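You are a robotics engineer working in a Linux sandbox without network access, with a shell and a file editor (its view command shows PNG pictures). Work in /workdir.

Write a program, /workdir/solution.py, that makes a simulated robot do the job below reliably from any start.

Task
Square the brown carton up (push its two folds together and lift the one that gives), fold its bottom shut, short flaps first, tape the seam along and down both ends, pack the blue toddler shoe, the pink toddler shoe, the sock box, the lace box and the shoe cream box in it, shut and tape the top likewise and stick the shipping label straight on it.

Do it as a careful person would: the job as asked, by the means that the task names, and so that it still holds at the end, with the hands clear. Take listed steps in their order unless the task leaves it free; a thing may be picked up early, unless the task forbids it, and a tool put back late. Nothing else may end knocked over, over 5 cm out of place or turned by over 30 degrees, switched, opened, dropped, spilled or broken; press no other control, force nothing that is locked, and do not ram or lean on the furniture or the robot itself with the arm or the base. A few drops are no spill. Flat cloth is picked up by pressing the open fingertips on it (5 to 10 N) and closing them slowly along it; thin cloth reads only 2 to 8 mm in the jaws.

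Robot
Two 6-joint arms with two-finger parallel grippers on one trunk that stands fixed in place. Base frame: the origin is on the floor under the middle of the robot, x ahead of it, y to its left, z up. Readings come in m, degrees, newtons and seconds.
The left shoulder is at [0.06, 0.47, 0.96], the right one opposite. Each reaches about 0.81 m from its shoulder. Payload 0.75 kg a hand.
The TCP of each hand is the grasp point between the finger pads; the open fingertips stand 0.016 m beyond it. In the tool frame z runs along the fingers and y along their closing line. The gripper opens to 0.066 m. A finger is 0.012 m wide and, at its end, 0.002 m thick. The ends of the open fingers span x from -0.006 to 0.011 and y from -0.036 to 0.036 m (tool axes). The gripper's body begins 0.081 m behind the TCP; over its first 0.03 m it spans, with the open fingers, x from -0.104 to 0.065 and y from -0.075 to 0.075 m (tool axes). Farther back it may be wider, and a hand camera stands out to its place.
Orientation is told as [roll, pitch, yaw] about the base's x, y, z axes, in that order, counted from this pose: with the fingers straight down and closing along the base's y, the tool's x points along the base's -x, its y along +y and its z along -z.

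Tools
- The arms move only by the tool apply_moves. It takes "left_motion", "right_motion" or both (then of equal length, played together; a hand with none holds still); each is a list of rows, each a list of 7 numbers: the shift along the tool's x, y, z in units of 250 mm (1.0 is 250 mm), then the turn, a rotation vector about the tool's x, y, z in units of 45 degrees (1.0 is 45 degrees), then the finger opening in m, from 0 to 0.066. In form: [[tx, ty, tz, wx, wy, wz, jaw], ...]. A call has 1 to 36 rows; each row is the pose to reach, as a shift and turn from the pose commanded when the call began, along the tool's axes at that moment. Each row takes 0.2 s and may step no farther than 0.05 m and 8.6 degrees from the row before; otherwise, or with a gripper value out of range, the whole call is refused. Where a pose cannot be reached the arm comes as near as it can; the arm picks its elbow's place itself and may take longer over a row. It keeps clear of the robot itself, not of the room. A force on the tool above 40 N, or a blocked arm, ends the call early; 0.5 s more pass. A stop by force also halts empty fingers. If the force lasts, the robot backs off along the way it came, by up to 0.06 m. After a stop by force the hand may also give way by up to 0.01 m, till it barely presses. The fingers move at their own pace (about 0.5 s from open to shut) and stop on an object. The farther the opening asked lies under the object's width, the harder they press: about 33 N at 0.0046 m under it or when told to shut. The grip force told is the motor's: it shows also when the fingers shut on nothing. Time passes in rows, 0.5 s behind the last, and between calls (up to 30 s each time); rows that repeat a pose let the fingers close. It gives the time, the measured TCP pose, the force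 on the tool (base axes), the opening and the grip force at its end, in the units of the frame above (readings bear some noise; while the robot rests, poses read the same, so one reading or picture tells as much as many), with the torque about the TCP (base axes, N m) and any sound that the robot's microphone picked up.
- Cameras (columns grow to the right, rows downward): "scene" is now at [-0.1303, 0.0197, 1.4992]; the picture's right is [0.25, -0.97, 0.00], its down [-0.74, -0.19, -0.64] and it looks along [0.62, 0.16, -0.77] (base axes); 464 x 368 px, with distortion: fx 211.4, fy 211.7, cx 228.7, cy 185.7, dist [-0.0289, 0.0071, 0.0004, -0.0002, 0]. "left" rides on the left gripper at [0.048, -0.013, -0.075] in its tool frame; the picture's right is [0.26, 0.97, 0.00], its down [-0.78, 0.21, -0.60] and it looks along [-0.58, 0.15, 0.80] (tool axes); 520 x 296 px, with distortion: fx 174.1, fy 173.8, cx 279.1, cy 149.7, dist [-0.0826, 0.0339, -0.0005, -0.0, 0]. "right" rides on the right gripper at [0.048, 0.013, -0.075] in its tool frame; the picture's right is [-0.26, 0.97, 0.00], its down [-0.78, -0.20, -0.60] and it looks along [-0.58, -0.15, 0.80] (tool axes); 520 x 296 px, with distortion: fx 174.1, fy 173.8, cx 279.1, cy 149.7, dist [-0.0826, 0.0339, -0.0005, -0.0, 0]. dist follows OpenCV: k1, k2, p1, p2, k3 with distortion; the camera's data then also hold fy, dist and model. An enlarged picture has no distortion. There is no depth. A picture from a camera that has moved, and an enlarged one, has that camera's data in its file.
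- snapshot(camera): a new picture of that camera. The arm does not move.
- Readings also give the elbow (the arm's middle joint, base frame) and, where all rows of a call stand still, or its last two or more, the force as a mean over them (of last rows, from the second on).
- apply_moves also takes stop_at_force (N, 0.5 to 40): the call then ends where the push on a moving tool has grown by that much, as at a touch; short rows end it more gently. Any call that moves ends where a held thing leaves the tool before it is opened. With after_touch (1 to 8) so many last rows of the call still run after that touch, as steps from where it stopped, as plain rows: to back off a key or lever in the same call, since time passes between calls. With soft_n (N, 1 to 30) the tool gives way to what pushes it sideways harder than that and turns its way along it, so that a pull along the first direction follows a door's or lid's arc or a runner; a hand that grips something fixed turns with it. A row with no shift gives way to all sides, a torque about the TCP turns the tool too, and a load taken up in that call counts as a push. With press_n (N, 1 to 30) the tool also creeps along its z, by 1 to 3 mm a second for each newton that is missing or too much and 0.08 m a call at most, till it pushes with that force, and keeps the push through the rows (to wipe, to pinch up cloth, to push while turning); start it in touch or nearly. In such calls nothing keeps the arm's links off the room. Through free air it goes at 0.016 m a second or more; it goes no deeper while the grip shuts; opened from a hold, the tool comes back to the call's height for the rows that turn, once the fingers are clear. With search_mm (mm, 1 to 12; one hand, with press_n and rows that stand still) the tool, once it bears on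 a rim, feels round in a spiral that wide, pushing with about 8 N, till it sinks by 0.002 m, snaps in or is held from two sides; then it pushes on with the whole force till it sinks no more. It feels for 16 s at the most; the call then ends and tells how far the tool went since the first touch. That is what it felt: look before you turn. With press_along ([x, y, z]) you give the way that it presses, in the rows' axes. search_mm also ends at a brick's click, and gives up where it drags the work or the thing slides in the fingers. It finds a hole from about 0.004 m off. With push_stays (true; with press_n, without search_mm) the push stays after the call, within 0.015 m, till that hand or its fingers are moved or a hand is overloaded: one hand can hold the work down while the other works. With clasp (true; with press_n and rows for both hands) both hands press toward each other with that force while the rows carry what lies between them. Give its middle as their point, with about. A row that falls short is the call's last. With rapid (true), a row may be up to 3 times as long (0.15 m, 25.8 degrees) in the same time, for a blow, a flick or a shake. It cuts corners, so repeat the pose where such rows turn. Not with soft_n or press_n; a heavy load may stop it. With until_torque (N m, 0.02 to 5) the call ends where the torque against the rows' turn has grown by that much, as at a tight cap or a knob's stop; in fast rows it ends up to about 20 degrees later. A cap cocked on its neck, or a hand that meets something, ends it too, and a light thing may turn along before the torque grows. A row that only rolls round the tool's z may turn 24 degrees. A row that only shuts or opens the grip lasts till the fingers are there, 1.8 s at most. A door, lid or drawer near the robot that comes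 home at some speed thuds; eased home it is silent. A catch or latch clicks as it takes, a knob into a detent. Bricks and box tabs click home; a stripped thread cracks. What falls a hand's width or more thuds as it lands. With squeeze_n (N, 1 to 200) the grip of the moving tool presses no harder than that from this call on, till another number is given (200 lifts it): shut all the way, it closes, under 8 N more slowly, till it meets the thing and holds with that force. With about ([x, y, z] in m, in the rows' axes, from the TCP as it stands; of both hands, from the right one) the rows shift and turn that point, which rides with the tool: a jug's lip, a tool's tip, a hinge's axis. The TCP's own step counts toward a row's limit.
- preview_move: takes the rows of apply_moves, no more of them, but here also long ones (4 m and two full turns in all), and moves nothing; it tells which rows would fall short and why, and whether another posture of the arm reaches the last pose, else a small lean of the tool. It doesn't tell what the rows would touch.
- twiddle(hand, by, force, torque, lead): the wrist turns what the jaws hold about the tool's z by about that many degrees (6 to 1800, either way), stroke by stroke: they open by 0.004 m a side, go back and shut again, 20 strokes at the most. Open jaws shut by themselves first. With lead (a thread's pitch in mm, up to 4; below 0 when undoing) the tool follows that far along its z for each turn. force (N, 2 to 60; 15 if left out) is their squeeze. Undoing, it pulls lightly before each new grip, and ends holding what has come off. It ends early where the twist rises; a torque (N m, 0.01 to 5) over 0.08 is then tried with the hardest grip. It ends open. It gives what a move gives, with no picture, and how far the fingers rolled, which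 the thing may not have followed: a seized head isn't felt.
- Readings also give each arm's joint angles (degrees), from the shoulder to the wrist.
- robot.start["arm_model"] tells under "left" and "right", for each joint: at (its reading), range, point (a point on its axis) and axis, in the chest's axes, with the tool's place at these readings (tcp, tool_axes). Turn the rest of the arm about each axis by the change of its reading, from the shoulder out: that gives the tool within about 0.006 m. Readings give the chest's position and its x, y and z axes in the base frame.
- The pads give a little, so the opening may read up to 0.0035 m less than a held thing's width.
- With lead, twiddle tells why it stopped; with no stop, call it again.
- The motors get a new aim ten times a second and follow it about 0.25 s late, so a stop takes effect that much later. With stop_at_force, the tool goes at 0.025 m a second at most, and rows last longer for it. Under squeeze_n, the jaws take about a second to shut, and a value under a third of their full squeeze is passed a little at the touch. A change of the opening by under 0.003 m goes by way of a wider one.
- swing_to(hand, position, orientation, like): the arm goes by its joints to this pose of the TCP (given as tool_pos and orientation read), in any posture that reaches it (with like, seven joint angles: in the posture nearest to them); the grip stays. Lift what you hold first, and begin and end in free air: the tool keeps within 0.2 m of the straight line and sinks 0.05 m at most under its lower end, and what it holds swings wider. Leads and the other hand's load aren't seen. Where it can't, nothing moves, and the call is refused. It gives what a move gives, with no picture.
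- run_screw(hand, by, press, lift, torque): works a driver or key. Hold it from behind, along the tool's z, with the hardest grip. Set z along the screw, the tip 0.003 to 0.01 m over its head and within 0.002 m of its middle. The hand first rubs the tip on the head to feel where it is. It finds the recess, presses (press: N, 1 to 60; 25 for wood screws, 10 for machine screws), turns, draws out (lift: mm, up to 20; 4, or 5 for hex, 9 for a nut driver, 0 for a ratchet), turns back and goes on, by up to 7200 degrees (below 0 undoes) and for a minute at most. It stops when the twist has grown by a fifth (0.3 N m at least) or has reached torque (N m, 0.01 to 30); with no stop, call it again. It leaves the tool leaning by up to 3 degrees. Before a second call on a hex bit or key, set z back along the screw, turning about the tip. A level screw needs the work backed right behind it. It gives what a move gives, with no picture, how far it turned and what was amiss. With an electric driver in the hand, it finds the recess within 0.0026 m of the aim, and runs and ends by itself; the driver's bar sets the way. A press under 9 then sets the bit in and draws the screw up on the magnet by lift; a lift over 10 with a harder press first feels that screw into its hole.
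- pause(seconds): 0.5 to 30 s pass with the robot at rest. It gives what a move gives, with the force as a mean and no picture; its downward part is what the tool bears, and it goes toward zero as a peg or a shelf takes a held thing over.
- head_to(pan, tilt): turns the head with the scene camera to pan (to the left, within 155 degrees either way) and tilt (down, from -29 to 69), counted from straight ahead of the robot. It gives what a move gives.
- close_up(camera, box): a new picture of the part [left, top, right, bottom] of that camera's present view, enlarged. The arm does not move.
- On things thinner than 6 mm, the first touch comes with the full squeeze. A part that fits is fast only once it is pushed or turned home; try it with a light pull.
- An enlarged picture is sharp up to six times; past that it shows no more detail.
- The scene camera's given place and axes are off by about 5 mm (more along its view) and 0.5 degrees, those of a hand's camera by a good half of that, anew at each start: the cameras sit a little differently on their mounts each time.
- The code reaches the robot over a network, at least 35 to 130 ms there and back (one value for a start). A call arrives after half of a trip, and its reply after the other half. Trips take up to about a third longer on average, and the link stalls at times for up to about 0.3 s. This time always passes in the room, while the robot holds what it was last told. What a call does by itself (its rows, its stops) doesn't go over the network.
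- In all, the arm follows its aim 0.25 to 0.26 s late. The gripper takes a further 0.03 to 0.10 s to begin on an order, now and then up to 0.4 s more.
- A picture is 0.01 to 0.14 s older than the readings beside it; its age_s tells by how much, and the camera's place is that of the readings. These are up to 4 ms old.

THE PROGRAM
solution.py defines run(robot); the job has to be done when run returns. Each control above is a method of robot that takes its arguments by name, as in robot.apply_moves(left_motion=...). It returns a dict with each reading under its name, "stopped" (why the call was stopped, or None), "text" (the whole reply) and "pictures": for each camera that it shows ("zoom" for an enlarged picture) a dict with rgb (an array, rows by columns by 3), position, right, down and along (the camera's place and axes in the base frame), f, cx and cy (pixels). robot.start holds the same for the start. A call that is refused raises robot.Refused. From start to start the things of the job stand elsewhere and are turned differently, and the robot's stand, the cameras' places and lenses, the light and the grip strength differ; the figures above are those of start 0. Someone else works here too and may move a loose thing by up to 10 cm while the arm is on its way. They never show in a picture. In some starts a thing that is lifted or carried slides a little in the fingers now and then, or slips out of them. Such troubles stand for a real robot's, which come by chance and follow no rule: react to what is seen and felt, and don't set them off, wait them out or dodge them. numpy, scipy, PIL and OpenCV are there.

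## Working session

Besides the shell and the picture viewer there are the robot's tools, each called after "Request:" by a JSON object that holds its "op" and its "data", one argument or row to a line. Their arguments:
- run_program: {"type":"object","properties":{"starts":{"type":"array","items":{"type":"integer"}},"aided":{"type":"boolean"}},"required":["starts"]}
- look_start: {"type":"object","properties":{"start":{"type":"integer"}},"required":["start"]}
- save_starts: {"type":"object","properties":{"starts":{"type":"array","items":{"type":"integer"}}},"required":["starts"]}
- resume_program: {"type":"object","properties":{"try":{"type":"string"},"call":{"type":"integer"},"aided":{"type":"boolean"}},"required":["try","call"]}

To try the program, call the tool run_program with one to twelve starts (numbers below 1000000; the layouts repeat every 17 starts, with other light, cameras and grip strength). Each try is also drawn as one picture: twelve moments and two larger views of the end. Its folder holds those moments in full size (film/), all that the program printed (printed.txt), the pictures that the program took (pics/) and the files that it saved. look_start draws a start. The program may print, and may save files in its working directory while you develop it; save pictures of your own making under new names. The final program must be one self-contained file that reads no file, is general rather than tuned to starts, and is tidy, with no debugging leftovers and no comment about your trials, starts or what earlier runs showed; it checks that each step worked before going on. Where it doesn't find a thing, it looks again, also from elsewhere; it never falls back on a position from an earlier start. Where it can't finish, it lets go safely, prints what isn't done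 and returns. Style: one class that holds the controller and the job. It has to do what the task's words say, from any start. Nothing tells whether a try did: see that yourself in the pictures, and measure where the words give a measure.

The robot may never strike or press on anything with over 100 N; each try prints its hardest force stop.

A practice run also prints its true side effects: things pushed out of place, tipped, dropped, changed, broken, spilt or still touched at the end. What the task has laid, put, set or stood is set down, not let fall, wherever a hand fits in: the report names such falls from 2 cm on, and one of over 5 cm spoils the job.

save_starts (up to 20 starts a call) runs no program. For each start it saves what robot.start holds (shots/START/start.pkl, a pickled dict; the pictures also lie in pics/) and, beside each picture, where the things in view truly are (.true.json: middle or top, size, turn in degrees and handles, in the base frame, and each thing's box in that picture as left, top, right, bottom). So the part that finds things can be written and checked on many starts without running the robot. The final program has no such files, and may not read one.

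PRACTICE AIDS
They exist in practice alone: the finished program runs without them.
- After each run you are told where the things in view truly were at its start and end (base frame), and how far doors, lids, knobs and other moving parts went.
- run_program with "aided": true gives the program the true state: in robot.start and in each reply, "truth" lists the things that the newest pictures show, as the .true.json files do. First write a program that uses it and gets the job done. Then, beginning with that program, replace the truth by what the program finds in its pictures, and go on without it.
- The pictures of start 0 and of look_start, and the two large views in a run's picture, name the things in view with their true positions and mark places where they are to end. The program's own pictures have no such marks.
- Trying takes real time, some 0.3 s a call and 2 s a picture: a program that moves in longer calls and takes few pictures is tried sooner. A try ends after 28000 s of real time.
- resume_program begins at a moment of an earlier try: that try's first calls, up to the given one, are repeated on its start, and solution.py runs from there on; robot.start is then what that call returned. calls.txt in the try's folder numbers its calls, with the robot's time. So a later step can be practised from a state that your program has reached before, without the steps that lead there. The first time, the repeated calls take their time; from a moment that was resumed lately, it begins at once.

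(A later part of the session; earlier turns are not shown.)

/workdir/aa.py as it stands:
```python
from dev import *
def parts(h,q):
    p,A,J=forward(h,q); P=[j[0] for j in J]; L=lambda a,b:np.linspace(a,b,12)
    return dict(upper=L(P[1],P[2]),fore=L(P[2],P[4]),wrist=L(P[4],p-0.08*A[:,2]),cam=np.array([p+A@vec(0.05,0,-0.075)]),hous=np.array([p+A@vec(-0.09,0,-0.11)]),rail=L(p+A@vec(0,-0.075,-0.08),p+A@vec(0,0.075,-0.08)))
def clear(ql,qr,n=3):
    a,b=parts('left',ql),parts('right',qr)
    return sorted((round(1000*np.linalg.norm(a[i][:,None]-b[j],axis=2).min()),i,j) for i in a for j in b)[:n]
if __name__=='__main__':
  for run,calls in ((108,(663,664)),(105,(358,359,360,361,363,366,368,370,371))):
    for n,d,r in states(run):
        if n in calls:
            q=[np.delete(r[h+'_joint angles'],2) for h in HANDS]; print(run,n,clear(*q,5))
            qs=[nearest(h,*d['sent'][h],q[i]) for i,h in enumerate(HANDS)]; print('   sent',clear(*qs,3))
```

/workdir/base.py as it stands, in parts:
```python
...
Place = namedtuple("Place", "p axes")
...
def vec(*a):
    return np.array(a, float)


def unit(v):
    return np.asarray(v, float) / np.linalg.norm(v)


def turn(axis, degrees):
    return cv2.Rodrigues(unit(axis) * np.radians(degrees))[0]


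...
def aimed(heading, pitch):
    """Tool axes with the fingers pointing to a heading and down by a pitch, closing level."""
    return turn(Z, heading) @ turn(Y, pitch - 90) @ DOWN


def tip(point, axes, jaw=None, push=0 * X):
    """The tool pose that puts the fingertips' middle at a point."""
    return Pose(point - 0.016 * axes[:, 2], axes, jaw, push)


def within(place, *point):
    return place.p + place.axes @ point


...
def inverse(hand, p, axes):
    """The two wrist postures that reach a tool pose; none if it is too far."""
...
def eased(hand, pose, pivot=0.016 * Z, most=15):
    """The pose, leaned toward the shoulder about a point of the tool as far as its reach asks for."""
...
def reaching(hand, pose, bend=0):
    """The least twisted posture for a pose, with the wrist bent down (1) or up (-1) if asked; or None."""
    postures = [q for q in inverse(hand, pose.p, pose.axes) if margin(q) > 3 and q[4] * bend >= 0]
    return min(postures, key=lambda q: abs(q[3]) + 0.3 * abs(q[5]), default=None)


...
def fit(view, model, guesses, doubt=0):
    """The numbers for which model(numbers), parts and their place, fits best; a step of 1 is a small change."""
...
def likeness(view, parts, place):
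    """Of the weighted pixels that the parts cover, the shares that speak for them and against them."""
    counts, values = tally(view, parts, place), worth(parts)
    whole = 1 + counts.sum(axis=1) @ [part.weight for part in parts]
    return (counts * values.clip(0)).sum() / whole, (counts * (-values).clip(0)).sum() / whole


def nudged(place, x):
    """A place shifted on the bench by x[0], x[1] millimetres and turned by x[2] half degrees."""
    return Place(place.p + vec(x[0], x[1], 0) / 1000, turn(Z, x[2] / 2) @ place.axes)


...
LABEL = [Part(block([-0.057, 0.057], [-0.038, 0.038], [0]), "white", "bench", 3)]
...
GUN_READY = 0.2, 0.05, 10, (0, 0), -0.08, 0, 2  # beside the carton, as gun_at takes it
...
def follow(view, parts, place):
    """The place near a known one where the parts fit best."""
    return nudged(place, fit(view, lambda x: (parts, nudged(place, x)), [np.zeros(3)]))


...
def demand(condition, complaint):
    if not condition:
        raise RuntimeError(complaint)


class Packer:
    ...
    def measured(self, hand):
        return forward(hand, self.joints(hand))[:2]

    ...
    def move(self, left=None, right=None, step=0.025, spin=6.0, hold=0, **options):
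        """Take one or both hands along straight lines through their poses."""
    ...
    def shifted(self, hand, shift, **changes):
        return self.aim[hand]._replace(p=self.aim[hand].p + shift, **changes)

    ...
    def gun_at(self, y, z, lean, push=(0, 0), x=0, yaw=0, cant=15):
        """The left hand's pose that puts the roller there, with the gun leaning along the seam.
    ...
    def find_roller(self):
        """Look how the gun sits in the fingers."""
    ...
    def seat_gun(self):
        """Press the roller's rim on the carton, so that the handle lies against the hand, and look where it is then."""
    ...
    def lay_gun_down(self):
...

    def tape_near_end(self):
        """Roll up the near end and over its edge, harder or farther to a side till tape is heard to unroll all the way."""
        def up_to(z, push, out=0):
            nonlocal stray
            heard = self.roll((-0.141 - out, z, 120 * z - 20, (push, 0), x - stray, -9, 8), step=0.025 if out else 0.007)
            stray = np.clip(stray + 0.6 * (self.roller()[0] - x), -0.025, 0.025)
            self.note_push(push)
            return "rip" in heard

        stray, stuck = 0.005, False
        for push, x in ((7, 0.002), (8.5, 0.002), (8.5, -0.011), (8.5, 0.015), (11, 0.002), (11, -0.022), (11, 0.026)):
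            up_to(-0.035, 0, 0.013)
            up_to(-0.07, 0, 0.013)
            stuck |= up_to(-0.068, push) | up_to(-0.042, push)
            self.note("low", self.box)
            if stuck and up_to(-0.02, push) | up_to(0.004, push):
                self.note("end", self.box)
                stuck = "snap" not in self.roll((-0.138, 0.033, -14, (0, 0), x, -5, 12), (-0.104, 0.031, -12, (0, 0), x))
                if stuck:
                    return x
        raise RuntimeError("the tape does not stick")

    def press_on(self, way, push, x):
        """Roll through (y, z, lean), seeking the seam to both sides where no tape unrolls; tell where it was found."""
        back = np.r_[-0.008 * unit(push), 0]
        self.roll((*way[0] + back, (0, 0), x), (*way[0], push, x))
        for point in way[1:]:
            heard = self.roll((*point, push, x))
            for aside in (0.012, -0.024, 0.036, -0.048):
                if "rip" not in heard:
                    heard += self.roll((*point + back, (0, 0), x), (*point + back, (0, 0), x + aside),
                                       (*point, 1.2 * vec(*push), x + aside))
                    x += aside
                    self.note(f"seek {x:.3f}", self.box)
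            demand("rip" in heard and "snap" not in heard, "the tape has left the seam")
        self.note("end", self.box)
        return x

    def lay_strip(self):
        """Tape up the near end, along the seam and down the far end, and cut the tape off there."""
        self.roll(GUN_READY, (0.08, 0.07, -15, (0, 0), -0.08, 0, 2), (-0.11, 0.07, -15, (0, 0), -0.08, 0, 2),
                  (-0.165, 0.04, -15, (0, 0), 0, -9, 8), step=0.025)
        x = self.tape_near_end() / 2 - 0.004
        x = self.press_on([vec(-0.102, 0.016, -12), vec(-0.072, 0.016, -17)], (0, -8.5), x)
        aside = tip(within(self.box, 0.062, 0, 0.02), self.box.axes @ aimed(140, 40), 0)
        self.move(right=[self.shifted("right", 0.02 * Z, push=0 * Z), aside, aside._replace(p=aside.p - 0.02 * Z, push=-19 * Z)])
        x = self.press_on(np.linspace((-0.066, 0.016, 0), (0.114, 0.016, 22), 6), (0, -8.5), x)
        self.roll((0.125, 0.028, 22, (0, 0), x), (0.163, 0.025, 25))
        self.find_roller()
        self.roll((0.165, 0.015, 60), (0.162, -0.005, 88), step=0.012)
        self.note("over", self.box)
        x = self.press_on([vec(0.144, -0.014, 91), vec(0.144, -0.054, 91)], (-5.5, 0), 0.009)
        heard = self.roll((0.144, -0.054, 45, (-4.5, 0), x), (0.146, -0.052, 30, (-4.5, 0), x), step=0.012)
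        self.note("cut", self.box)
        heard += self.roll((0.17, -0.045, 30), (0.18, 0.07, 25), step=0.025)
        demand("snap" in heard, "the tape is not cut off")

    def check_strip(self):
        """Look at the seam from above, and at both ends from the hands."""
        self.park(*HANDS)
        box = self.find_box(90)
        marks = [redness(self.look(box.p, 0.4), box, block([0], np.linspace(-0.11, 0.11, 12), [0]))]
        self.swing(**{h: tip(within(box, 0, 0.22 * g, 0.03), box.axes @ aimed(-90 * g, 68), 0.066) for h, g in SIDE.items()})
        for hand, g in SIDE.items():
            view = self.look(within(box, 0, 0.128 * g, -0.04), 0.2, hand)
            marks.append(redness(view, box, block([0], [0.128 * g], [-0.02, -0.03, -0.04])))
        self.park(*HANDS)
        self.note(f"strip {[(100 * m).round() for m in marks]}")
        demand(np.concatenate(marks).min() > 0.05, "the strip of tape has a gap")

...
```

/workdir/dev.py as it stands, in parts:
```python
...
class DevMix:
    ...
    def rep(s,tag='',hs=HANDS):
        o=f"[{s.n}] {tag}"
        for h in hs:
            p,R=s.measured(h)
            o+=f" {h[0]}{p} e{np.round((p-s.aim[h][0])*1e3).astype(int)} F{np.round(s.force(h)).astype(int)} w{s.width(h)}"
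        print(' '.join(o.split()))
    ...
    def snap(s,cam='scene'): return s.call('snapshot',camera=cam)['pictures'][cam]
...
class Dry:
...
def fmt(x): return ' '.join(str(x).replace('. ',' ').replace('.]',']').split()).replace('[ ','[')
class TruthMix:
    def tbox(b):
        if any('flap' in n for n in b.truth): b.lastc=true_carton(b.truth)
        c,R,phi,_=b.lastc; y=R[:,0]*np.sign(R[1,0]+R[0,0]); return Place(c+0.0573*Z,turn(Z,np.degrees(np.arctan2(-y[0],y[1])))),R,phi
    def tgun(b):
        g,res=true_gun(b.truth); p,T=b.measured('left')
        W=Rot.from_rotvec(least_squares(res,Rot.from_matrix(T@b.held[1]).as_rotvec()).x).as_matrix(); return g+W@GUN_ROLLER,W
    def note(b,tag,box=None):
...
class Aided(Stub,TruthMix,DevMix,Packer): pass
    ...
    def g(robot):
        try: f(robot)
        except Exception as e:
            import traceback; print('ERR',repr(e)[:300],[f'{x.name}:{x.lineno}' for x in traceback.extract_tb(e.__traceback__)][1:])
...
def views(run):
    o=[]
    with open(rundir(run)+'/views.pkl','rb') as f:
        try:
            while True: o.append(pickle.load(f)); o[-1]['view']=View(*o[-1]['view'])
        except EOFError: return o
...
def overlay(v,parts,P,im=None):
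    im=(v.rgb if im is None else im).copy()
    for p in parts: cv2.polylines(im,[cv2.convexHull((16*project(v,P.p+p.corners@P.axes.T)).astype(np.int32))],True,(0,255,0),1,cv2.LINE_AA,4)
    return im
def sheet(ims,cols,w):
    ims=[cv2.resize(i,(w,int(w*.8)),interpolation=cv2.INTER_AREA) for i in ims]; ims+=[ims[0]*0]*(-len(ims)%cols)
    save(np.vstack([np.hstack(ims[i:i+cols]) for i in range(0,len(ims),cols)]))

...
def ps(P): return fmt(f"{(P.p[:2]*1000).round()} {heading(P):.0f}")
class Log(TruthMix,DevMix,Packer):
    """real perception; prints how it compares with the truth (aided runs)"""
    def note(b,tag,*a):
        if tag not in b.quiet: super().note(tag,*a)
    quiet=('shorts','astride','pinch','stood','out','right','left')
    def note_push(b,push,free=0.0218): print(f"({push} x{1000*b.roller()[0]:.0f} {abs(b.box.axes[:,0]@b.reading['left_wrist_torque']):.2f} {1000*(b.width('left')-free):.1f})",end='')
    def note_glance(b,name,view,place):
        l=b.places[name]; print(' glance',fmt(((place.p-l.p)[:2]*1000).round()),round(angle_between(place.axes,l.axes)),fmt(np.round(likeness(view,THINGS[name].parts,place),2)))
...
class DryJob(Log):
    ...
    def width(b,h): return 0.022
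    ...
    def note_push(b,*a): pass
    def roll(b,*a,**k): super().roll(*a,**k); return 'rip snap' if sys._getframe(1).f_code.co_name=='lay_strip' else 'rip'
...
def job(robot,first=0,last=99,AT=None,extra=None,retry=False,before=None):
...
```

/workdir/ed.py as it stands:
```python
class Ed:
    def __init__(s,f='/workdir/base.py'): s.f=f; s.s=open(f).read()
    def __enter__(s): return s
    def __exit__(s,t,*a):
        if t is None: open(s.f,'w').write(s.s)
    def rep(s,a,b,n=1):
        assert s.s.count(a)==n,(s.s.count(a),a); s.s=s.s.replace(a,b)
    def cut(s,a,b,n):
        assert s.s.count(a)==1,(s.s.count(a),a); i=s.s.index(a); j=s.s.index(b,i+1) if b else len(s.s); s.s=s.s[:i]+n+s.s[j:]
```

Request:
{"op": "resume_program", "data": {
  "try": "108_start8",
  "call": 662,
  "aided": true
}}

```text
start 8: the program ran to its end; ended at 1291 s after 29 calls; force stops 0; side effects: pk carton back top is still touched; pk carton front top is still touched; pk gun is still touched; shoe cream box was let fall 2 cm into its place; picture: runs/111_start8/film.png
truly, at the start (base frame, m): blue toddler shoe middle [0.275, -0.291, 0.781], turned 180.0 degrees; brown carton inside top [0.421, 0.277, 0.828], turned -100.0 degrees; pink toddler shoe middle [0.538, -0.223, 0.781], turned -116.0 degrees; sock box middle [0.354, -0.202, 0.756], turned 101.0 degrees; lace box middle [0.338, -0.096, 0.752], turned -157.0 degrees; shoe cream box middle [0.44, -0.072, 0.757], turned 133.0 degrees; shipping label middle [0.697, 0.328, 0.815], turned -101.0 degrees; brown carton right bottom flap middle [0.341, 0.077, 0.745], turned to -0.0 degrees (shut 90.0, open 0.0); brown carton back bottom flap middle [0.344, 0.118, 0.752], turned to 0.0 degrees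 (shut 90.0, open 0.0); brown carton back wall middle [0.441, 0.101, 0.752], turned to 178.0 degrees (shut 90.0, open 0.0); brown carton back top flap middle [0.539, 0.085, 0.752], turned to 0.0 degrees (shut 90.0, open 0.0); brown carton front bottom flap middle [0.372, 0.285, 0.742], turned to 0.0 degrees (shut 90.0, open 0.0); brown carton left bottom flap middle [0.383, 0.324, 0.749], turned to 0.0 degrees (shut 90.0, open 0.0); brown carton left wall middle [0.476, 0.308, 0.749], turned to 2.0 degrees (shut 90.0, open 0.0); carton leaflet middle [0.737, -0.011, 0.873], turned -90.0 degrees; brown carton front top flap middle [0.567, 0.252, 0.742], turned to 0.0 degrees (shut 90.0, open 0.0)
truly, at the end (base frame, m): brown carton middle [0.427, 0.07, 0.797], turned -113.0 degrees; shipping label middle [0.697, 0.328, 0.815], turned -101.0 degrees; brown carton front top flap middle [0.387, 0.087, 0.853], turned to 90.3 degrees (shut 90.0, open 0.0); brown carton left top flap middle [0.38, 0.183, 0.849], turned to 90.0 degrees (shut 90.0, open 0.0); brown carton back top flap middle [0.308, 0.124, 0.853], turned to 90.3 degrees (shut 90.0, open 0.0); red tape gun middle [0.219, -0.014, 0.979], turned 60.0 degrees; brown carton left wall middle [0.397, 0.222, 0.797], turned to 91.2 degrees (shut 90.0, open 0.0); brown carton back wall middle [0.269, 0.141, 0.797], turned to 88.8 degrees (shut 90.0, open 0.0); carton leaflet middle [0.737, -0.011, 0.873], turned -90.0 degrees; label feeder middle [0.723, 0.323, 0.777], turned -101.0 degrees
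truly, parts that move: brown carton right bottom flap turns from 90 (shut) to 0 (open) degrees: -0 at the start, -0 to -0 on the way, -0 at the end; brown carton back bottom flap turns from 90 (shut) to 0 (open) degrees: 0 at the start, 0 to 0 on the way, 0 at the end; brown carton back wall turns from 90 (shut) to 0 (open) degrees: 178 at the start, 88.8 to 178 on the way, 88.8 at the end; brown carton back top flap turns from 90 (shut) to 0 (open) degrees: 0 at the start, 0 to 90.3 on the way, 90.3 at the end; brown carton front bottom flap turns from 90 (shut) to 0 (open) degrees: 0 at the start, 0 to 0 on the way, 0 at the end; brown carton left bottom flap turns from 90 (shut) to 0 (open) degrees: 0 at the start, 0 to 0 on the way, 0 at the end; brown carton left wall turns from 90 (shut) to 0 (open) degrees: 2 at the start, 2 to 91.2 on the way, 91.2 at the end; brown carton front top flap turns from 90 (shut) to 0 (open) degrees: 0 at the start, 0 to 90.3 on the way, 90.3 at the end
ERR RuntimeError('the tape has left the seam') ['seal:5', 'l 691
```

```bash
cd /workdir; ./lg 111
```

```text
111_start8
== 14 @663
(0 x6 0.06 0.0)(0 x4 0.11 0.0)r (7 x10 0.76 1.7)(7 x5 0.63 1.3)[670] low e[14 10 -6] F[3 -13 -5] w23 roller[-2 -142 -57] lean-20 side10 inhand[149 6 128] M-0.63 w23.1
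(7 x2 0.56 1.3)(7 x4 0.58 1.3)(0 x-7 0.10 0.6)(0 x2 0.14 0.6)(8.5 x8 0.85 1.3)r (8.5 x6 0.88 1.7)[677] low L e[15 11 -7] F[2 -10 -7] w24 roller[-14 -141 -62] lean-19 side8 inhand[159 2 119] M-0.88 w23.5
!! 678 heard snap, rip
(8.5 x3 0.77 1.7)(8.5 x2 0.74 1.7)[680] end L e[14 11 -6] F[3 -11 -5] w24 roller[-15 -141 -12] lean-15 side8 inhand[157 2 122] M-0.74 w23.5
r [685] seek 0.009 e[-5 -14 16] F[-0 -6 13] w24 roller[-29 -135 6] lean-3 side9 inhand[176 -10 97] M-0.43 w23.8
[687] seek -0.015 e[1 -4 0] F[1 -1 4] w22 roller[-52 -62 13] lean-21 side4 inhand[171 45 96] M0.63 w22.1
[689] seek 0.021 e[0 -2 -2] F[-1 1 3] w22 roller[-22 -60 11] lean-21 side1 inhand[173 46 91] M0.52 w22.1
[691] seek -0.027 e[-0 -5 -2] F[2 -3 4] w22 roller[-67 -61 13] lean-22 side3 inhand[172 47 93] M0.67 w22.4
ERR RuntimeError('the tape has left the seam') ['seal:5', 'lay_strip:1286', 'press_on:1277', 'demand:448']
```

```bash
cd /workdir && cat > k1.py <<'E'
from aa import *
b=DryJob(Dry(13)); b.held=Place(vec(.141,.032,.131),turn(Y,-5)@GUN_SLANT.T)
GP=np.vstack([p.corners for p in GUN])-GUN_ROLLER
def ev(B,l,yw,ca):
    b.box=B; P=tip(within(B,0.02,0.037,0.005),B.axes@aimed(130,40)); P=eased('right',P); qr=reaching('right',P)
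    o=[];g=[];dk=[];w_=[]
    RH=np.vstack([np.linspace(a,c,4) for a,c in zip(HAND,HAND[1:])])@P.axes.T+P.p
    for y,z in ((-.165,.04),(-.154,-.06),(-.141,-.03),(-.141,.01)):
        L=b.gun_at(y,z,l,(0,0),0,yw,ca); ql=inverse('left',L.p,L.axes)[0]; o.append(clear(ql,qr,1)[0][0])
        G=L.p+(b.held.p+GP@b.held.axes.T)@L.axes.T
        g.append(round(1000*np.linalg.norm(G[:,None]-RH,axis=2).min())); dk.append(round(1000*np.maximum(G[:,0]-0.178,G[:,2]-0.835).min()))
    print(ps(B),l,yw,ca,'arm',o,'gun',min(g),'deck',min(dk),ql.astype(int))
for B in (Place(vec(.355,.103,.855),turn(Z,-23.5)),CLOSING,UPENDED):
  for l,yw,ca in ((-28,-11,2),(-25,-17,2),(-17,-15,2),(-10,-15,2),(-10,-15,0),(-3,-15,2)): ev(B,l,yw,ca)
E
python k1.py
```

```text
[355 103] -24 -28 -11 2 arm [157, 97, 108, 130] gun 63 deck 7 [ 88  49  33 -50  84  41]
[355 103] -24 -25 -17 2 arm [158, 117, 130, 151] gun 64 deck 1 [ 87  38  52 -49  73  44]
[355 103] -24 -17 -15 2 arm [151, 122, 142, 154] gun 64 deck 16 [ 84  32  59 -45  68  48]
[355 103] -24 -10 -15 2 arm [159, 134, 155, 159] gun 64 deck 20 [ 81  25  67 -41  60  50]
[355 103] -24 -10 -15 0 arm [152, 125, 146, 151] gun 64 deck 22 [ 80  27  63 -38  63  47]
[355 103] -24 -3 -15 2 arm [170, 141, 153, 166] gun 64 deck 32 [ 77  20  75 -36  53  51]
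[367 93] -26 -28 -11 2 arm [161, 102, 111, 129] gun 63 deck 7 [ 87  48  35 -50  81  39]
[367 93] -26 -25 -17 2 arm [161, 122, 132, 150] gun 64 deck 3 [ 87  38  53 -48  70  42]
[367 93] -26 -17 -15 2 arm [155, 123, 141, 159] gun 64 deck 18 [ 83  32  59 -44  65  46]
[367 93] -26 -10 -15 2 arm [161, 134, 155, 162] gun 64 deck 23 [ 80  26  67 -39  58  47]
[367 93] -26 -10 -15 0 arm [154, 124, 147, 154] gun 64 deck 25 [ 79  28  62 -37  61  44]
[367 93] -26 -3 -15 2 arm [171, 141, 153, 168] gun 64 deck 32 [ 76  20  73 -34  51  48]
[350 85] -44 -28 -11 2 arm [223, 198, 201, 212] gun 62 deck 42 [ 94  24  62 -48  71  34]
[350 85] -44 -25 -17 2 arm [233, 195, 206, 222] gun 64 deck 43 [ 93  17  71 -44  63  31]
[350 85] -44 -17 -15 2 arm [228, 175, 191, 216] gun 64 deck 43 [ 88  14  71 -37  61  31]
[350 85] -44 -10 -15 2 arm [225, 158, 177, 198] gun 64 deck 42 [ 83  10  74 -29  57  28]
[350 85] -44 -10 -15 0 arm [219, 157, 177, 196] gun 64 deck 43 [ 83  13  69 -27  60  26]
[350 85] -44 -3 -15 2 arm [207, 141, 153, 173] gun 64 deck 43 [ 78   7  76 -20  53  24]
```

```bash
cd /workdir && cat > solution.py <<'E'
import sys
sys.path.insert(0,'/workdir')
from dev import *
def tell(b):
    b.snap(); B=b.tbox()[0]; P,W=b.tgun(); W=B.axes.T@W; u=W[:,0]; p,T=b.measured('left')
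    print(fmt(f"{(B.axes.T@(P-B.p)*1000).round()} l{np.degrees(np.arctan2(-u[1],-u[2])):.0f} t{np.degrees(np.arcsin(W[1,2])):.0f} h{(T.T@(P-p)*1000).round()[:2]} M{-B.axes[:,0]@b.reading['left_wrist_torque']:.2f} j{b.width('left')*1000-21.8:.1f};"),end=' ')
def ex(b):
    for l,yw,F in ((-10,-15,6),(-17,-16,8),(-10,-15,8),(-3,-15,6)):
        print('\nVAR',l,yw,F)
        b.roll(GUN_READY, (0.08, 0.07, -15, (0, 0), -0.08, 0, 2), (-0.11, 0.07, -15, (0, 0), -0.08, 0, 2),(-0.165, 0.04, l, (0, 0), 0, yw, 2), (-0.154, -0.065, l, (0, 0), -0.006, yw, 2),step=0.025)
        for z in (-.065,-.048,-.03,-.012,0.006):
            b.roll((-0.141,z,l,(F,0),-0.008,yw,2)); tell(b)
        b.roll((-0.138, 0.04, -12, (0, 0), -0.004), (-0.104, 0.036, -12, (0, 0), -0.004)); tell(b)
        b.roll((-0.11, 0.12, -15, (0, 0), -0.08, 0, 2),(0.08, 0.07, -15, (0, 0), -0.08, 0, 2),step=0.025)
        if l!=-3: b.seat_gun()
def run(robot): job(robot,14,13,('108_start8',662),ex)
E
```

```text
(no output)
```

Request:
{"op": "resume_program", "data": {
  "try": "108_start8",
  "call": 662,
  "aided": true
}}

```text
start 8: the program ran to its end; ended at 1375 s after 93 calls; force stops 0; side effects: pk carton back top is still touched; pk carton front top is still touched; pk gun is still touched; shoe cream box was let fall 2 cm into its place; picture: runs/112_start8/film.png
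truly, at the start (base frame, m): blue toddler shoe middle [0.275, -0.291, 0.781], turned 180.0 degrees; brown carton inside top [0.421, 0.277, 0.828], turned -100.0 degrees; pink toddler shoe middle [0.538, -0.223, 0.781], turned -116.0 degrees; sock box middle [0.354, -0.202, 0.756], turned 101.0 degrees; lace box middle [0.338, -0.096, 0.752], turned -157.0 degrees; shoe cream box middle [0.44, -0.072, 0.757], turned 133.0 degrees; shipping label middle [0.697, 0.328, 0.815], turned -101.0 degrees; brown carton right bottom flap middle [0.341, 0.077, 0.745], turned to -0.0 degrees (shut 90.0, open 0.0); brown carton back bottom flap middle [0.344, 0.118, 0.752], turned to 0.0 degrees (shut 90.0, open 0.0); brown carton back wall middle [0.441, 0.101, 0.752], turned to 178.0 degrees (shut 90.0, open 0.0); brown carton back top flap middle [0.539, 0.085, 0.752], turned to 0.0 degrees (shut 90.0, open 0.0); brown carton front bottom flap middle [0.372, 0.285, 0.742], turned to 0.0 degrees (shut 90.0, open 0.0); brown carton left bottom flap middle [0.383, 0.324, 0.749], turned to 0.0 degrees (shut 90.0, open 0.0); brown carton left wall middle [0.476, 0.308, 0.749], turned to 2.0 degrees (shut 90.0, open 0.0); carton leaflet middle [0.737, -0.011, 0.873], turned -90.0 degrees; brown carton front top flap middle [0.567, 0.252, 0.742], turned to 0.0 degrees (shut 90.0, open 0.0)
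truly, at the end (base frame, m): brown carton middle [0.427, 0.07, 0.797], turned -113.0 degrees; shipping label middle [0.697, 0.328, 0.815], turned -101.0 degrees; brown carton front top flap middle [0.387, 0.087, 0.853], turned to 90.3 degrees (shut 90.0, open 0.0); brown carton left top flap middle [0.379, 0.183, 0.849], turned to 90.0 degrees (shut 90.0, open 0.0); brown carton back top flap middle [0.308, 0.124, 0.853], turned to 90.3 degrees (shut 90.0, open 0.0); red tape gun middle [0.271, 0.122, 1.05], turned 32.0 degrees; brown carton right top flap middle [0.316, 0.028, 0.849], turned to 90.0 degrees (shut 90.0, open 0.0); brown carton left wall middle [0.397, 0.222, 0.797], turned to 91.2 degrees (shut 90.0, open 0.0); brown carton back wall middle [0.268, 0.141, 0.797], turned to 88.8 degrees (shut 90.0, open 0.0); brown carton right wall middle [0.298, -0.012, 0.797], turned to 91.2 degrees (shut 90.0, open 0.0); carton leaflet middle [0.737, -0.011, 0.873], turned -90.0 degrees; label feeder middle [0.723, 0.323, 0.777], turned -101.0 degrees
truly, parts that move: brown carton right bottom flap turns from 90 (shut) to 0 (open) degrees: -0 at the start, -0 to -0 on the way, -0 at the end; brown carton back bottom flap turns from 90 (shut) to 0 (open) degrees: 0 at the start, 0 to 0 on the way, 0 at the end; brown carton back wall turns from 90 (shut) to 0 (open) degrees: 178 at the start, 88.8 to 178 on the way, 88.8 at the end; brown carton back top flap turns from 90 (shut) to 0 (open) degrees: 0 at the start, 0 to 90.3 on the way, 90.3 at the end; brown carton front bottom flap turns from 90 (shut) to 0 (open) degrees: 0 at the start, 0 to 0 on the way, 0 at the end; brown carton left bottom flap turns from 90 (shut) to 0 (open) degrees: 0 at the start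, 0 to 0 on the way, 0 at the end; brown carton left wall turns from 90 (shut) to 0 (open) degrees: 2 at the start, 2 to 91.2 on the way, 91.2 at the end; brown carton front top flap turns from 90 (shut) to 0 (open) degrees: 0 at the start, 0 to 90.3 on the way, 90.3 at the end
END 755
```

```bash
cd /workdir; ./lg 112
```

```text
112_start8

VAR -10 -15 6
r [5 -146 -73] l-5 t16 h[143 13] M0.72 j0.6; [8 -147 -58] l-5 t19 h[141 9] M0.62 j1.3; [6 -144 -40] l-6 t16 h[143 10] M0.73 j1.3; [2 -144 -22] l-6 t12 h[147 9] M0.67 j1.3; [2 -145 -4] l-5 t12 h[147 8] M0.69 j1.3; !! 675 heard snap
[3 -111 31] l-11 t0 h[147 23] M-0.08 j0.3; held [142 32 134] true [149 27 129] 3
berr[6 0]-0 held [143 32 134] true [150 34 127] 2

VAR -17 -16 8
r [-15 -142 -78] l-12 t1 h[162 5] M0.90 j1.0; [15 -149 -59] l-11 t25 h[139 5] M1.02 j1.3; !! 695 heard snap, rip
[16 -149 -42] l-11 t25 h[139 4] M1.01 j1.3; r [-18 -144 -25] l-12 t0 h[162 1] M0.91 j1.3; r [4 -146 -6] l-12 t16 h[148 5] M0.89 j1.3; [-3 -125 26] l-7 t-2 h[154 10] M-0.08 j0.3; !! 703 heard snap
held [148 32 132] true [158 22 126] 8
berr[6 1]-0 held [158 32 122] true [163 37 116] 3

VAR -10 -15 8
r [5 -143 -78] l-6 t7 h[163 7] M0.77 j0.3; [17 -147 -59] l-5 t16 h[154 7] M0.84 j0.3; !! 721 heard snap, rip
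[16 -146 -41] l-5 t16 h[156 8] M0.89 j0.3; r [17 -145 -24] l-5 t16 h[155 8] M0.90 j0.3; r [17 -145 -5] l-5 t16 h[155 8] M0.89 j0.3; [14 -130 29] l-6 t3 h[156 10] M-0.05 j0.0; !! 729 heard snap
held [152 32 133] true [161 20 127] 5
berr[5 0]-0 held [165 32 122] true [168 39 116] 2

VAR -3 -15 6
[13 -144 -71] l1 t15 h[161 16] M0.48 j0.0; [14 -146 -56] l1 t16 h[161 9] M0.47 j0.0; [13 -145 -38] l1 t14 h[164 11] M0.47 j0.0; [15 -146 -20] l1 t16 h[162 9] M0.53 j0.0; [11 -144 -1] l1 t11 h[164 10] M0.48 j0.0; [15 -129 31] l-7 t3 h[161 11] M-0.06 j0.0; 
```

```bash
cd /workdir
python - <<'E'
from ed import Ed
with Ed() as e:
    e.cut("    def tape_near_end(self):","    def press_on(",'''    def tape_near_end(self):
        """Roll up the near end and over its edge, harder or farther to a side till tape is heard to unroll all the way."""
        def up_to(z, push, out=0):
            heard = self.roll((-0.141 - out, z, -12, (push, 0), x, -14, 2), step=0.025 if out else 0.007)
            self.note_push(push)
            return "rip" in heard

        for push, x in ((8, -0.005), (9, -0.005), (9, -0.018), (9, 0.008), (11, -0.005), (11, -0.028), (11, 0.02)):
            up_to(-0.02, 0, 0.015)
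            up_to(-0.05, 0, 0.013)
            if up_to(-0.047, push) | up_to(-0.032, push) and up_to(-0.012, push) | up_to(0.006, push):
                if "snap" not in self.roll((-0.138, 0.04, -12, (0, 0), x), (-0.07, 0.036, -17, (0, 0), x)):
                    return x
        raise RuntimeError("the tape does not stick")

''')
    e.rep("(-0.165, 0.04, -15, (0, 0), 0, -9, 8)","(-0.165, 0.04, -12, (0, 0), 0, -14, 2)")
    e.rep("x = self.tape_near_end() / 2 - 0.004","x = self.tape_near_end() / 2")
    e.rep("[vec(-0.102, 0.016, -12), vec(-0.072, 0.016, -17)]","[vec(-0.07, 0.016, -17), vec(-0.045, 0.016, -22)]")
    e.rep("np.linspace((-0.066, 0.016, 0), (0.114, 0.016, 22), 6)","np.linspace((-0.045, 0.016, 0), (0.07, 0.016, 22), 4)")
with Ed('dev.py') as e:
    e.cut("    def note_push(b,push,free","    def note_glance",'''    def note_push(b,push):
        if not push: return
        b.snap()
        if 'red tape gun' not in b.truth: return print(push,end='; ')
        B=b.tbox()[0]; P,W=b.tgun(); W=B.axes.T@W; u=W[:,0]; p,T=b.measured('left')
        print(fmt(f"{push}{(B.axes.T@(P-B.p)*1000).round()}t{np.degrees(np.arcsin(W[1,2])):.0f} h{(T.T@(P-p)*1000).round()[:2]}M{-B.axes[:,0]@b.reading['left_wrist_torque']:.2f};"),end=' ')
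''')
E
cat > sol_tape.py <<'E'
import sys
sys.path.insert(0,'/workdir')
from dev import *
def seal(b):
    b.lay_strip()
    b.move(right=b.shifted("right", 0.1 * Z, push=0 * Z))
    b.lay_gun_down()
    try: b.check_strip()
    except RuntimeError as e: print(e)
Log.seal=seal
def run(robot): job(robot,14,17,('108_start8',662))
E
cp sol_tape.py solution.py
```

```text
(no output)
```

Request:
{"op": "resume_program", "data": {
  "try": "108_start8",
  "call": 662,
  "aided": true
}}

```text
start 8: the program ran to its end; ended at 1282 s after 24 calls; force stops 0; side effects: pk carton back top is still touched; pk carton front top is still touched; pk gun is still touched; shoe cream box was let fall 2 cm into its place; picture: runs/113_start8/film.png
truly, at the start (base frame, m): blue toddler shoe middle [0.275, -0.291, 0.781], turned 180.0 degrees; brown carton inside top [0.421, 0.277, 0.828], turned -100.0 degrees; pink toddler shoe middle [0.538, -0.223, 0.781], turned -116.0 degrees; sock box middle [0.354, -0.202, 0.756], turned 101.0 degrees; lace box middle [0.338, -0.096, 0.752], turned -157.0 degrees; shoe cream box middle [0.44, -0.072, 0.757], turned 133.0 degrees; shipping label middle [0.697, 0.328, 0.815], turned -101.0 degrees; brown carton right bottom flap middle [0.341, 0.077, 0.745], turned to -0.0 degrees (shut 90.0, open 0.0); brown carton back bottom flap middle [0.344, 0.118, 0.752], turned to 0.0 degrees (shut 90.0, open 0.0); brown carton back wall middle [0.441, 0.101, 0.752], turned to 178.0 degrees (shut 90.0, open 0.0); brown carton back top flap middle [0.539, 0.085, 0.752], turned to 0.0 degrees (shut 90.0, open 0.0); brown carton front bottom flap middle [0.372, 0.285, 0.742], turned to 0.0 degrees (shut 90.0, open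 0.0); brown carton left bottom flap middle [0.383, 0.324, 0.749], turned to 0.0 degrees (shut 90.0, open 0.0); brown carton left wall middle [0.476, 0.308, 0.749], turned to 2.0 degrees (shut 90.0, open 0.0); carton leaflet middle [0.737, -0.011, 0.873], turned -90.0 degrees; brown carton front top flap middle [0.567, 0.252, 0.742], turned to 0.0 degrees (shut 90.0, open 0.0)
truly, at the end (base frame, m): brown carton middle [0.427, 0.07, 0.797], turned -113.0 degrees; shipping label middle [0.697, 0.328, 0.815], turned -101.0 degrees; brown carton front top flap middle [0.388, 0.087, 0.853], turned to 90.3 degrees (shut 90.0, open 0.0); brown carton left top flap middle [0.38, 0.183, 0.849], turned to 90.0 degrees (shut 90.0, open 0.0); brown carton back top flap middle [0.309, 0.124, 0.853], turned to 90.3 degrees (shut 90.0, open 0.0); red tape gun middle [0.225, -0.004, 0.978], turned 69.0 degrees; brown carton left wall middle [0.397, 0.222, 0.797], turned to 91.2 degrees (shut 90.0, open 0.0); brown carton back wall middle [0.269, 0.141, 0.797], turned to 88.8 degrees (shut 90.0, open 0.0); carton leaflet middle [0.737, -0.011, 0.873], turned -90.0 degrees; label feeder middle [0.723, 0.323, 0.777], turned -101.0 degrees
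truly, parts that move: brown carton right bottom flap turns from 90 (shut) to 0 (open) degrees: -0 at the start, -0 to -0 on the way, -0 at the end; brown carton back bottom flap turns from 90 (shut) to 0 (open) degrees: 0 at the start, 0 to 0 on the way, 0 at the end; brown carton back wall turns from 90 (shut) to 0 (open) degrees: 178 at the start, 88.8 to 178 on the way, 88.8 at the end; brown carton back top flap turns from 90 (shut) to 0 (open) degrees: 0 at the start, 0 to 90.3 on the way, 90.3 at the end; brown carton front bottom flap turns from 90 (shut) to 0 (open) degrees: 0 at the start, 0 to 0 on the way, 0 at the end; brown carton left bottom flap turns from 90 (shut) to 0 (open) degrees: 0 at the start, 0 to 0 on the way, 0 at the end; brown carton left wall turns from 90 (shut) to 0 (open) degrees: 2 at the start, 2 to 91.2 on the way, 91.2 at the end; brown carton front top flap turns from 90 (shut) to 0 (open) degrees: 0 at the start, 0 to 90.3 on the way, 90.3 at the end
ERR RuntimeError('the tape has left the seam') ['seal:5', 'l 686
```

```bash
cd /workdir; ./lg 113
```

```text
113_start8
== 14 @663
!! 667 heard rip, snap, rip
8[11 -144 -58]t14 h[143 7]M0.96; !! 669 heard snap, rip
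8[2 -143 -44]t10 h[149 4]M0.95; r 8[3 -143 -23]t10 h[149 3]M0.89; r 8[9 -144 -6]t14 h[143 4]M0.85; !! 676 heard snap, rip
[680] seek 0.009 e[-8 -16 7] F[-0 -7 9] w22 roller[-3 -69 14] lean-19 side12 inhand[155 29 118] M0.13 w21.8
[682] seek -0.015 L e[-3 -9 -0] F[1 -3 5] w22 roller[-10 -51 17] lean-23 side16 inhand[143 38 129] M0.53 w22.1
[684] seek 0.021 L e[1 -2 0] F[1 -1 3] w22 roller[-25 -47 12] lean-22 side-1 inhand[173 32 87] M0.63 w22.1
[686] seek -0.027 L e[0 -4 -0] F[2 -2 4] w22 roller[-74 -50 11] lean-22 side-1 inhand[174 32 84] M0.59 w22.1
ERR RuntimeError('the tape has left the seam') ['seal:5', 'lay_strip:1279', 'press_on:1270', 'demand:448']
```

```bash
cd /workdir
python - <<'E'
from ed import Ed
with Ed() as e:
    e.cut("    def tape_near_end(self):","    def check_strip(",'''    def tape_near_end(self):
        """Roll up the near end and over its edge, harder or farther to a side till tape is heard to unroll all the way."""
        def up_to(z, push, out=0):
            heard = self.roll((-0.141 - out, z, -12, (push, 0), x, -14, 2), step=0.025 if out else 0.007)
            self.note_push(push)
            return "rip" in heard

        for push, x in ((8, -0.005), (9, -0.005), (9, -0.018), (9, 0.008), (11, -0.005), (11, -0.028), (11, 0.02)):
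            self.roll((-0.11, 0.045, -12), (-0.165, 0.04, -12, (0, 0), x, -14, 2), step=0.025)
            up_to(-0.053, 0, 0.013)
            if up_to(-0.05, push) | up_to(-0.032, push) and up_to(-0.012, push) | up_to(0.006, push):
                edge = ((-0.138, 0.04, 0), (-0.112, 0.036, 0), (-0.112, 0.024, 0), (-0.112, 0.016, 8.5), (-0.112, 0.036, 0))
                if "snap" not in self.roll(*[(y, z, -15, (0, -force), x / 2) for y, z, force in edge]):
                    return x / 2
        raise RuntimeError("the tape does not stick")

    def press_on(self, way, push, x):
        """Roll through (y, z, lean), seeking the seam to both sides where no tape unrolls; tell where it was found."""
        back = np.r_[-0.008 * unit(push), 0]
        heard = self.roll((*way[0] + 2 * back, (0, 0), x), (*way[0] + back, (0, 0), x), (*way[0], push, x))
        for point in way[1:]:
            demand("snap" not in heard, "the tape has parted")
            heard = self.roll((*point, push, x))
            for aside in (0, 0.012, -0.024, 0.036, -0.048):
                if "rip" not in heard:
                    heard += self.roll((*point + back, (0, 0), x), (*point + back, (0, 0), x + aside),
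                                       (*point, 1.2 * vec(*push), x + aside))
                    x += aside
                    self.note(f"seek {x:.3f}", self.box)
            demand("rip" in heard, "the tape has left the seam")
        self.note("end", self.box)
        return x

    def lay_strip(self):
        """Tape up the near end, along the seam and down the far end, and cut the tape off there."""
        self.roll(GUN_READY, (0.08, 0.07, -15, (0, 0), -0.08, 0, 2), (-0.11, 0.07, -15, (0, 0), -0.08, 0, 2), step=0.025)
        x = self.press_on([vec(-0.098, 0.016, -15), vec(-0.068, 0.016, -17)], (0, -8.5), self.tape_near_end())
        aside = tip(within(self.box, 0.062, 0, 0.02), self.box.axes @ aimed(140, 40), 0)
        self.move(right=[self.shifted("right", 0.02 * Z, push=0 * Z), aside, aside._replace(p=aside.p - 0.02 * Z, push=-19 * Z)])
        x = self.press_on(np.linspace((-0.07, 0.016, 0), (0.12, 0.016, 22), 6), (0, -8.5), x)
        self.roll((0.128, 0.028, 22, (0, 0), x), (0.163, 0.025, 25))
        self.find_roller()
        self.roll((0.165, 0.015, 60), (0.162, -0.005, 88), step=0.012)
        self.note("over", self.box)
        before = len(self.heard)
        x = self.press_on([vec(0.144, -0.013, 91), vec(0.144, -0.053, 91)], (-5.5, 0), 0.009)
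        self.roll((0.144, -0.051, 45, (-4.5, 0), x), (0.146, -0.047, 30, (-4.5, 0), x), step=0.012)
        self.note("cut", self.box)
        self.roll((0.17, -0.045, 30), (0.18, 0.07, 25), step=0.025)
        demand("snap" in self.heard[before:], "the tape is not cut off")

''')
E
cp sol_tape.py solution.py
```

```text
(no output)
```

Request:
{"op": "resume_program", "data": {
  "try": "108_start8",
  "call": 662,
  "aided": true
}}

```text
start 8: the program ran to its end; ended at 1508 s after 141 calls; force stops 0; side effects: shoe cream box was let fall 2 cm into its place; picture: runs/114_start8/film.png
truly, at the start (base frame, m): blue toddler shoe middle [0.275, -0.291, 0.781], turned 180.0 degrees; brown carton inside top [0.421, 0.277, 0.828], turned -100.0 degrees; pink toddler shoe middle [0.538, -0.223, 0.781], turned -116.0 degrees; sock box middle [0.354, -0.202, 0.756], turned 101.0 degrees; lace box middle [0.338, -0.096, 0.752], turned -157.0 degrees; shoe cream box middle [0.44, -0.072, 0.757], turned 133.0 degrees; shipping label middle [0.697, 0.328, 0.815], turned -101.0 degrees; brown carton right bottom flap middle [0.341, 0.077, 0.745], turned to -0.0 degrees (shut 90.0, open 0.0); brown carton back bottom flap middle [0.344, 0.118, 0.752], turned to 0.0 degrees (shut 90.0, open 0.0); brown carton back wall middle [0.441, 0.101, 0.752], turned to 178.0 degrees (shut 90.0, open 0.0); brown carton back top flap middle [0.539, 0.085, 0.752], turned to 0.0 degrees (shut 90.0, open 0.0); brown carton front bottom flap middle [0.372, 0.285, 0.742], turned to 0.0 degrees (shut 90.0, open 0.0); brown carton left bottom flap middle [0.383, 0.324, 0.749], turned to 0.0 degrees (shut 90.0, open 0.0); brown carton left wall middle [0.476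, 0.308, 0.749], turned to 2.0 degrees (shut 90.0, open 0.0); carton leaflet middle [0.737, -0.011, 0.873], turned -90.0 degrees; brown carton front top flap middle [0.567, 0.252, 0.742], turned to 0.0 degrees (shut 90.0, open 0.0)
truly, at the end (base frame, m): brown carton middle [0.438, -0.029, 0.797], turned -108.0 degrees; shipping label middle [0.318, 0.011, 0.855], turned 177.0 degrees
truly, parts that move: brown carton right bottom flap turns from 90 (shut) to 0 (open) degrees: -0 at the start, -0 to 89.7 on the way, 89.7 at the end; brown carton back bottom flap turns from 90 (shut) to 0 (open) degrees: 0 at the start, 0 to 0 on the way, 0 at the end; brown carton back wall turns from 90 (shut) to 0 (open) degrees: 178 at the start, 88.8 to 178 on the way, 88.8 at the end; brown carton back top flap turns from 90 (shut) to 0 (open) degrees: 0 at the start, 0 to 90.3 on the way, 90.2 at the end; brown carton front bottom flap turns from 90 (shut) to 0 (open) degrees: 0 at the start, 0 to 0 on the way, 0 at the end; brown carton left bottom flap turns from 90 (shut) to 0 (open) degrees: 0 at the start, 0 to 89.7 on the way, 89.7 at the end; brown carton left wall turns from 90 (shut) to 0 (open) degrees: 2 at the start, 2 to 91.2 on the way, 91.2 at the end; brown carton front top flap turns from 90 (shut) to 0 (open) degrees: 0 at the start, 0 to 90.3 on the way, 90.1 at the end
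ERR RuntimeError('the label does not lie straight on the top 803
```

```bash
cd /workdir; ./lg 114
```

```text
114_start8
== 14 @663
r 8[19 -149 -61]t22 h[138 4]M0.88; !! 669 heard snap, rip
8[-0 -143 -45]t5 h[152 3]M0.84; r 8[-8 -141 -24]t-0 h[157 4]M0.91; r 8[4 -143 -6]t10 h[149 4]M0.90; r r r [679] end e[-1 -9 0] F[3 -9 3] w22 roller[5 -76 16] lean-17 side17 inhand[142 35 132] M0.18 w22.1
r r r r r r [687] end e[-1 -1 3] F[3 -0 2] w22 roller[-0 118 17] lean22 side15 inhand[146 30 130] M-0.13 w21.8
held [141 32 134] true [147 33 129] 1
[692] over e[0 -8 -2] F[-1 -3 -2] w22 roller[-6 151 -1] lean90 side12 inhand[148 33 128] M0.45 w21.8
r r [695] end L e[2 3 2] F[-1 8 -0] w22 roller[10 144 -48] lean92 side13 inhand[148 37 128] M0.40 w21.8
!! 696 heard snap, rip
[697] cut L e[-0 -12 2] F[-1 2 -5] w24 roller[-6 156 -53] lean24 side7 inhand[147 62 114] M0.34 w24.1
!! 698 heard snap
held [150 32 121] true [148 53 119] 9
[722] strip [array([32., 32., 32., 33., 33., 34., 34., 35., 35., 36., 36., 36]), array([20., 20., 21]), array([26., 25., 24])] box[348 105 854] -23 tilt0 rack91 L e[-3 1 3] F[0 2 -3] w66 R e[-0 -2 4] F[-1 1 -3] w66
== 15 @722
 glance [-5 -3] 1 [0.73 0.08]
== 16 @741
berr[9 1]+1 == 17 @750
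 glance [-8 1] 1 [0.79 0.14]
label off[-2 -4 0] -15 [0.75 0.11] true[-42 5 34] -0 t30
label off[-3 3 0] 16 [0.85 0.01] true[-40 3 1] 15 t0
ERR RuntimeError('the label does not lie straight on the top') ['stick_label:1373', 'demand:448']
```

```bash
cd /workdir && python - <<'E'
from dev import *
V=[v for v in views(114) if v['who']=='stick_label']
ims=[]
for v,z in zip(V,(0.045,0)):
    box=Place(*v['box']); spot=Place(within(box,-0.0435,0,z),box.axes@turn(Z,-90)); P=follow(v['view'],LABEL,spot)
    ims+=[overlay(v['view'],LABEL,P)]; print(v['truth'].get('shipping label'))
C=[v for v in views(114) if v['who']=='check_strip']
sheet(ims+[C[0]['view'].rgb,C[2]['view'].rgb],2,600)
E
```

```text
{'name': 'shipping label', 'centre': [0.317, 0.014, 0.888], 'size': [0.076, 0.114, 0.0], 'yaw': 162.0, 'tilt': 30, 'foot_top_z': [0.862, 0.913]}
{'name': 'shipping label', 'centre': [0.318, 0.011, 0.855], 'size': [0.076, 0.114, 0.0], 'yaw': 177.0, 'tilt': 0, 'foot_top_z': [0.854, 0.855]}
```

View /workdir/pics/a.png

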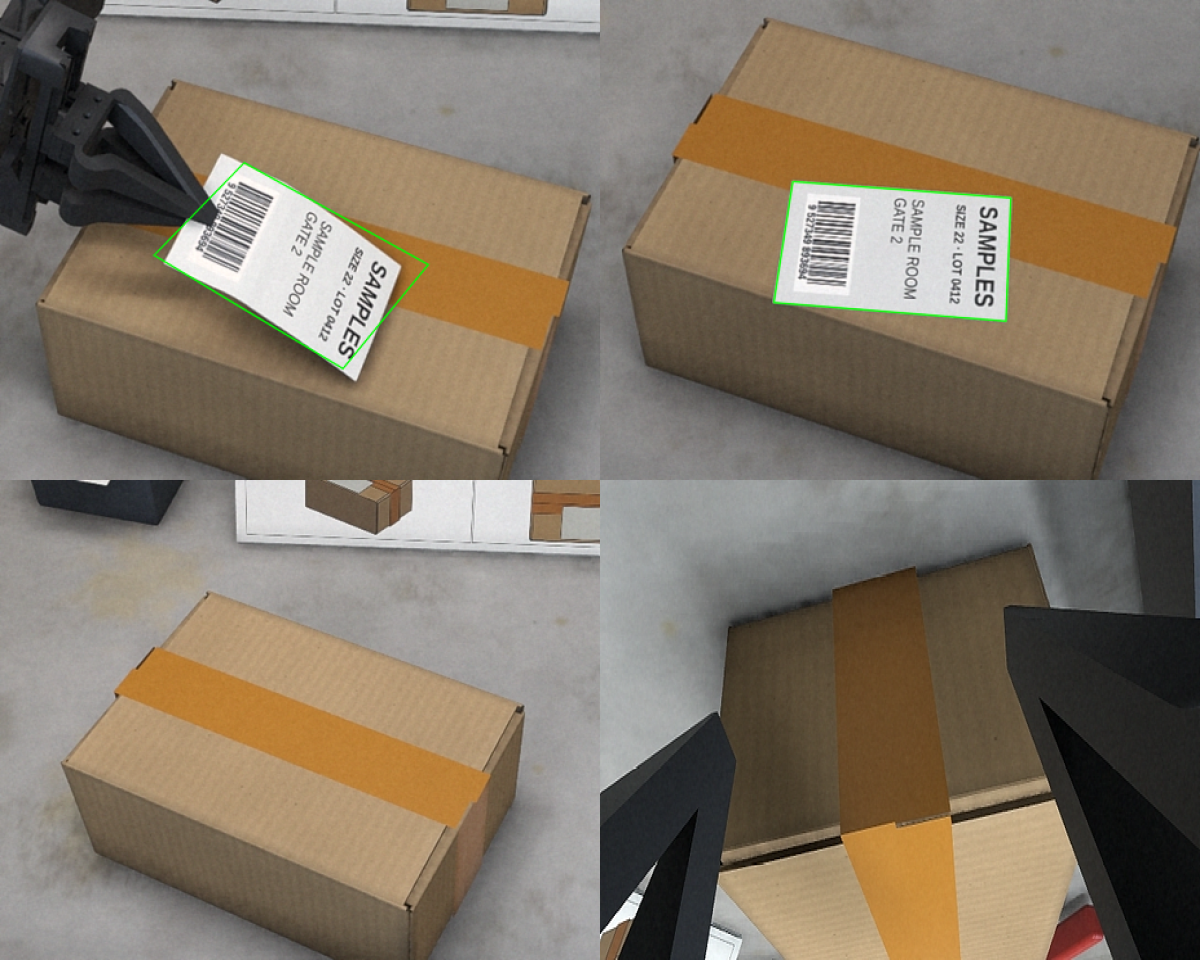

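```bash
cd /workdir
python - <<'E'
from ed import Ed
with Ed() as e:
    e.rep('''def lying(fold, rack):''','''def drooping(slope, droop):
    """The label, held at a slope by its near end and drooping by some degrees more at its far end."""
    slopes = slope + droop * vec(0.15, 0.7, 0.95, 1)
    line = np.cumsum([-0.057 * X] + [turn(Y, a) @ X * 0.0285 for a in slopes], axis=0)
    return [LABEL[0]._replace(corners=np.array([p + y * Y for p in ends for y in (-0.038, 0.038)]))
            for ends in zip(line, line[1:])]


def lying(fold, rack):''')
E
python - <<'E'
from dev import *
v=[v for v in views(114) if v['who']=='stick_label'][0]
box=Place(*v['box']); view=v['view']
for dz in (0.063,0.057,0.069):
  held=Place(within(box,-0.0435,0,dz),box.axes@turn(Z,-90))
  model=lambda x:(drooping(14,18+x[3]),nudged(held,x))
  x=fit(view,model,[np.zeros(4)]); print(x,likeness(view,*model(x)))
print(ps(box))
E
```

```text
[-1.579 -2.404  2.745  2.394] (np.float64(0.8206783816918676), np.float64(0.03310175725378014))
[ 2.346 -1.96   2.376  0.986] (np.float64(0.823970654906648), np.float64(0.0313440217615299))
[-5.95  -3.158  4.739  3.905] (np.float64(0.8166236301160971), np.float64(0.035622064534493625))
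[361 -6] -19
```

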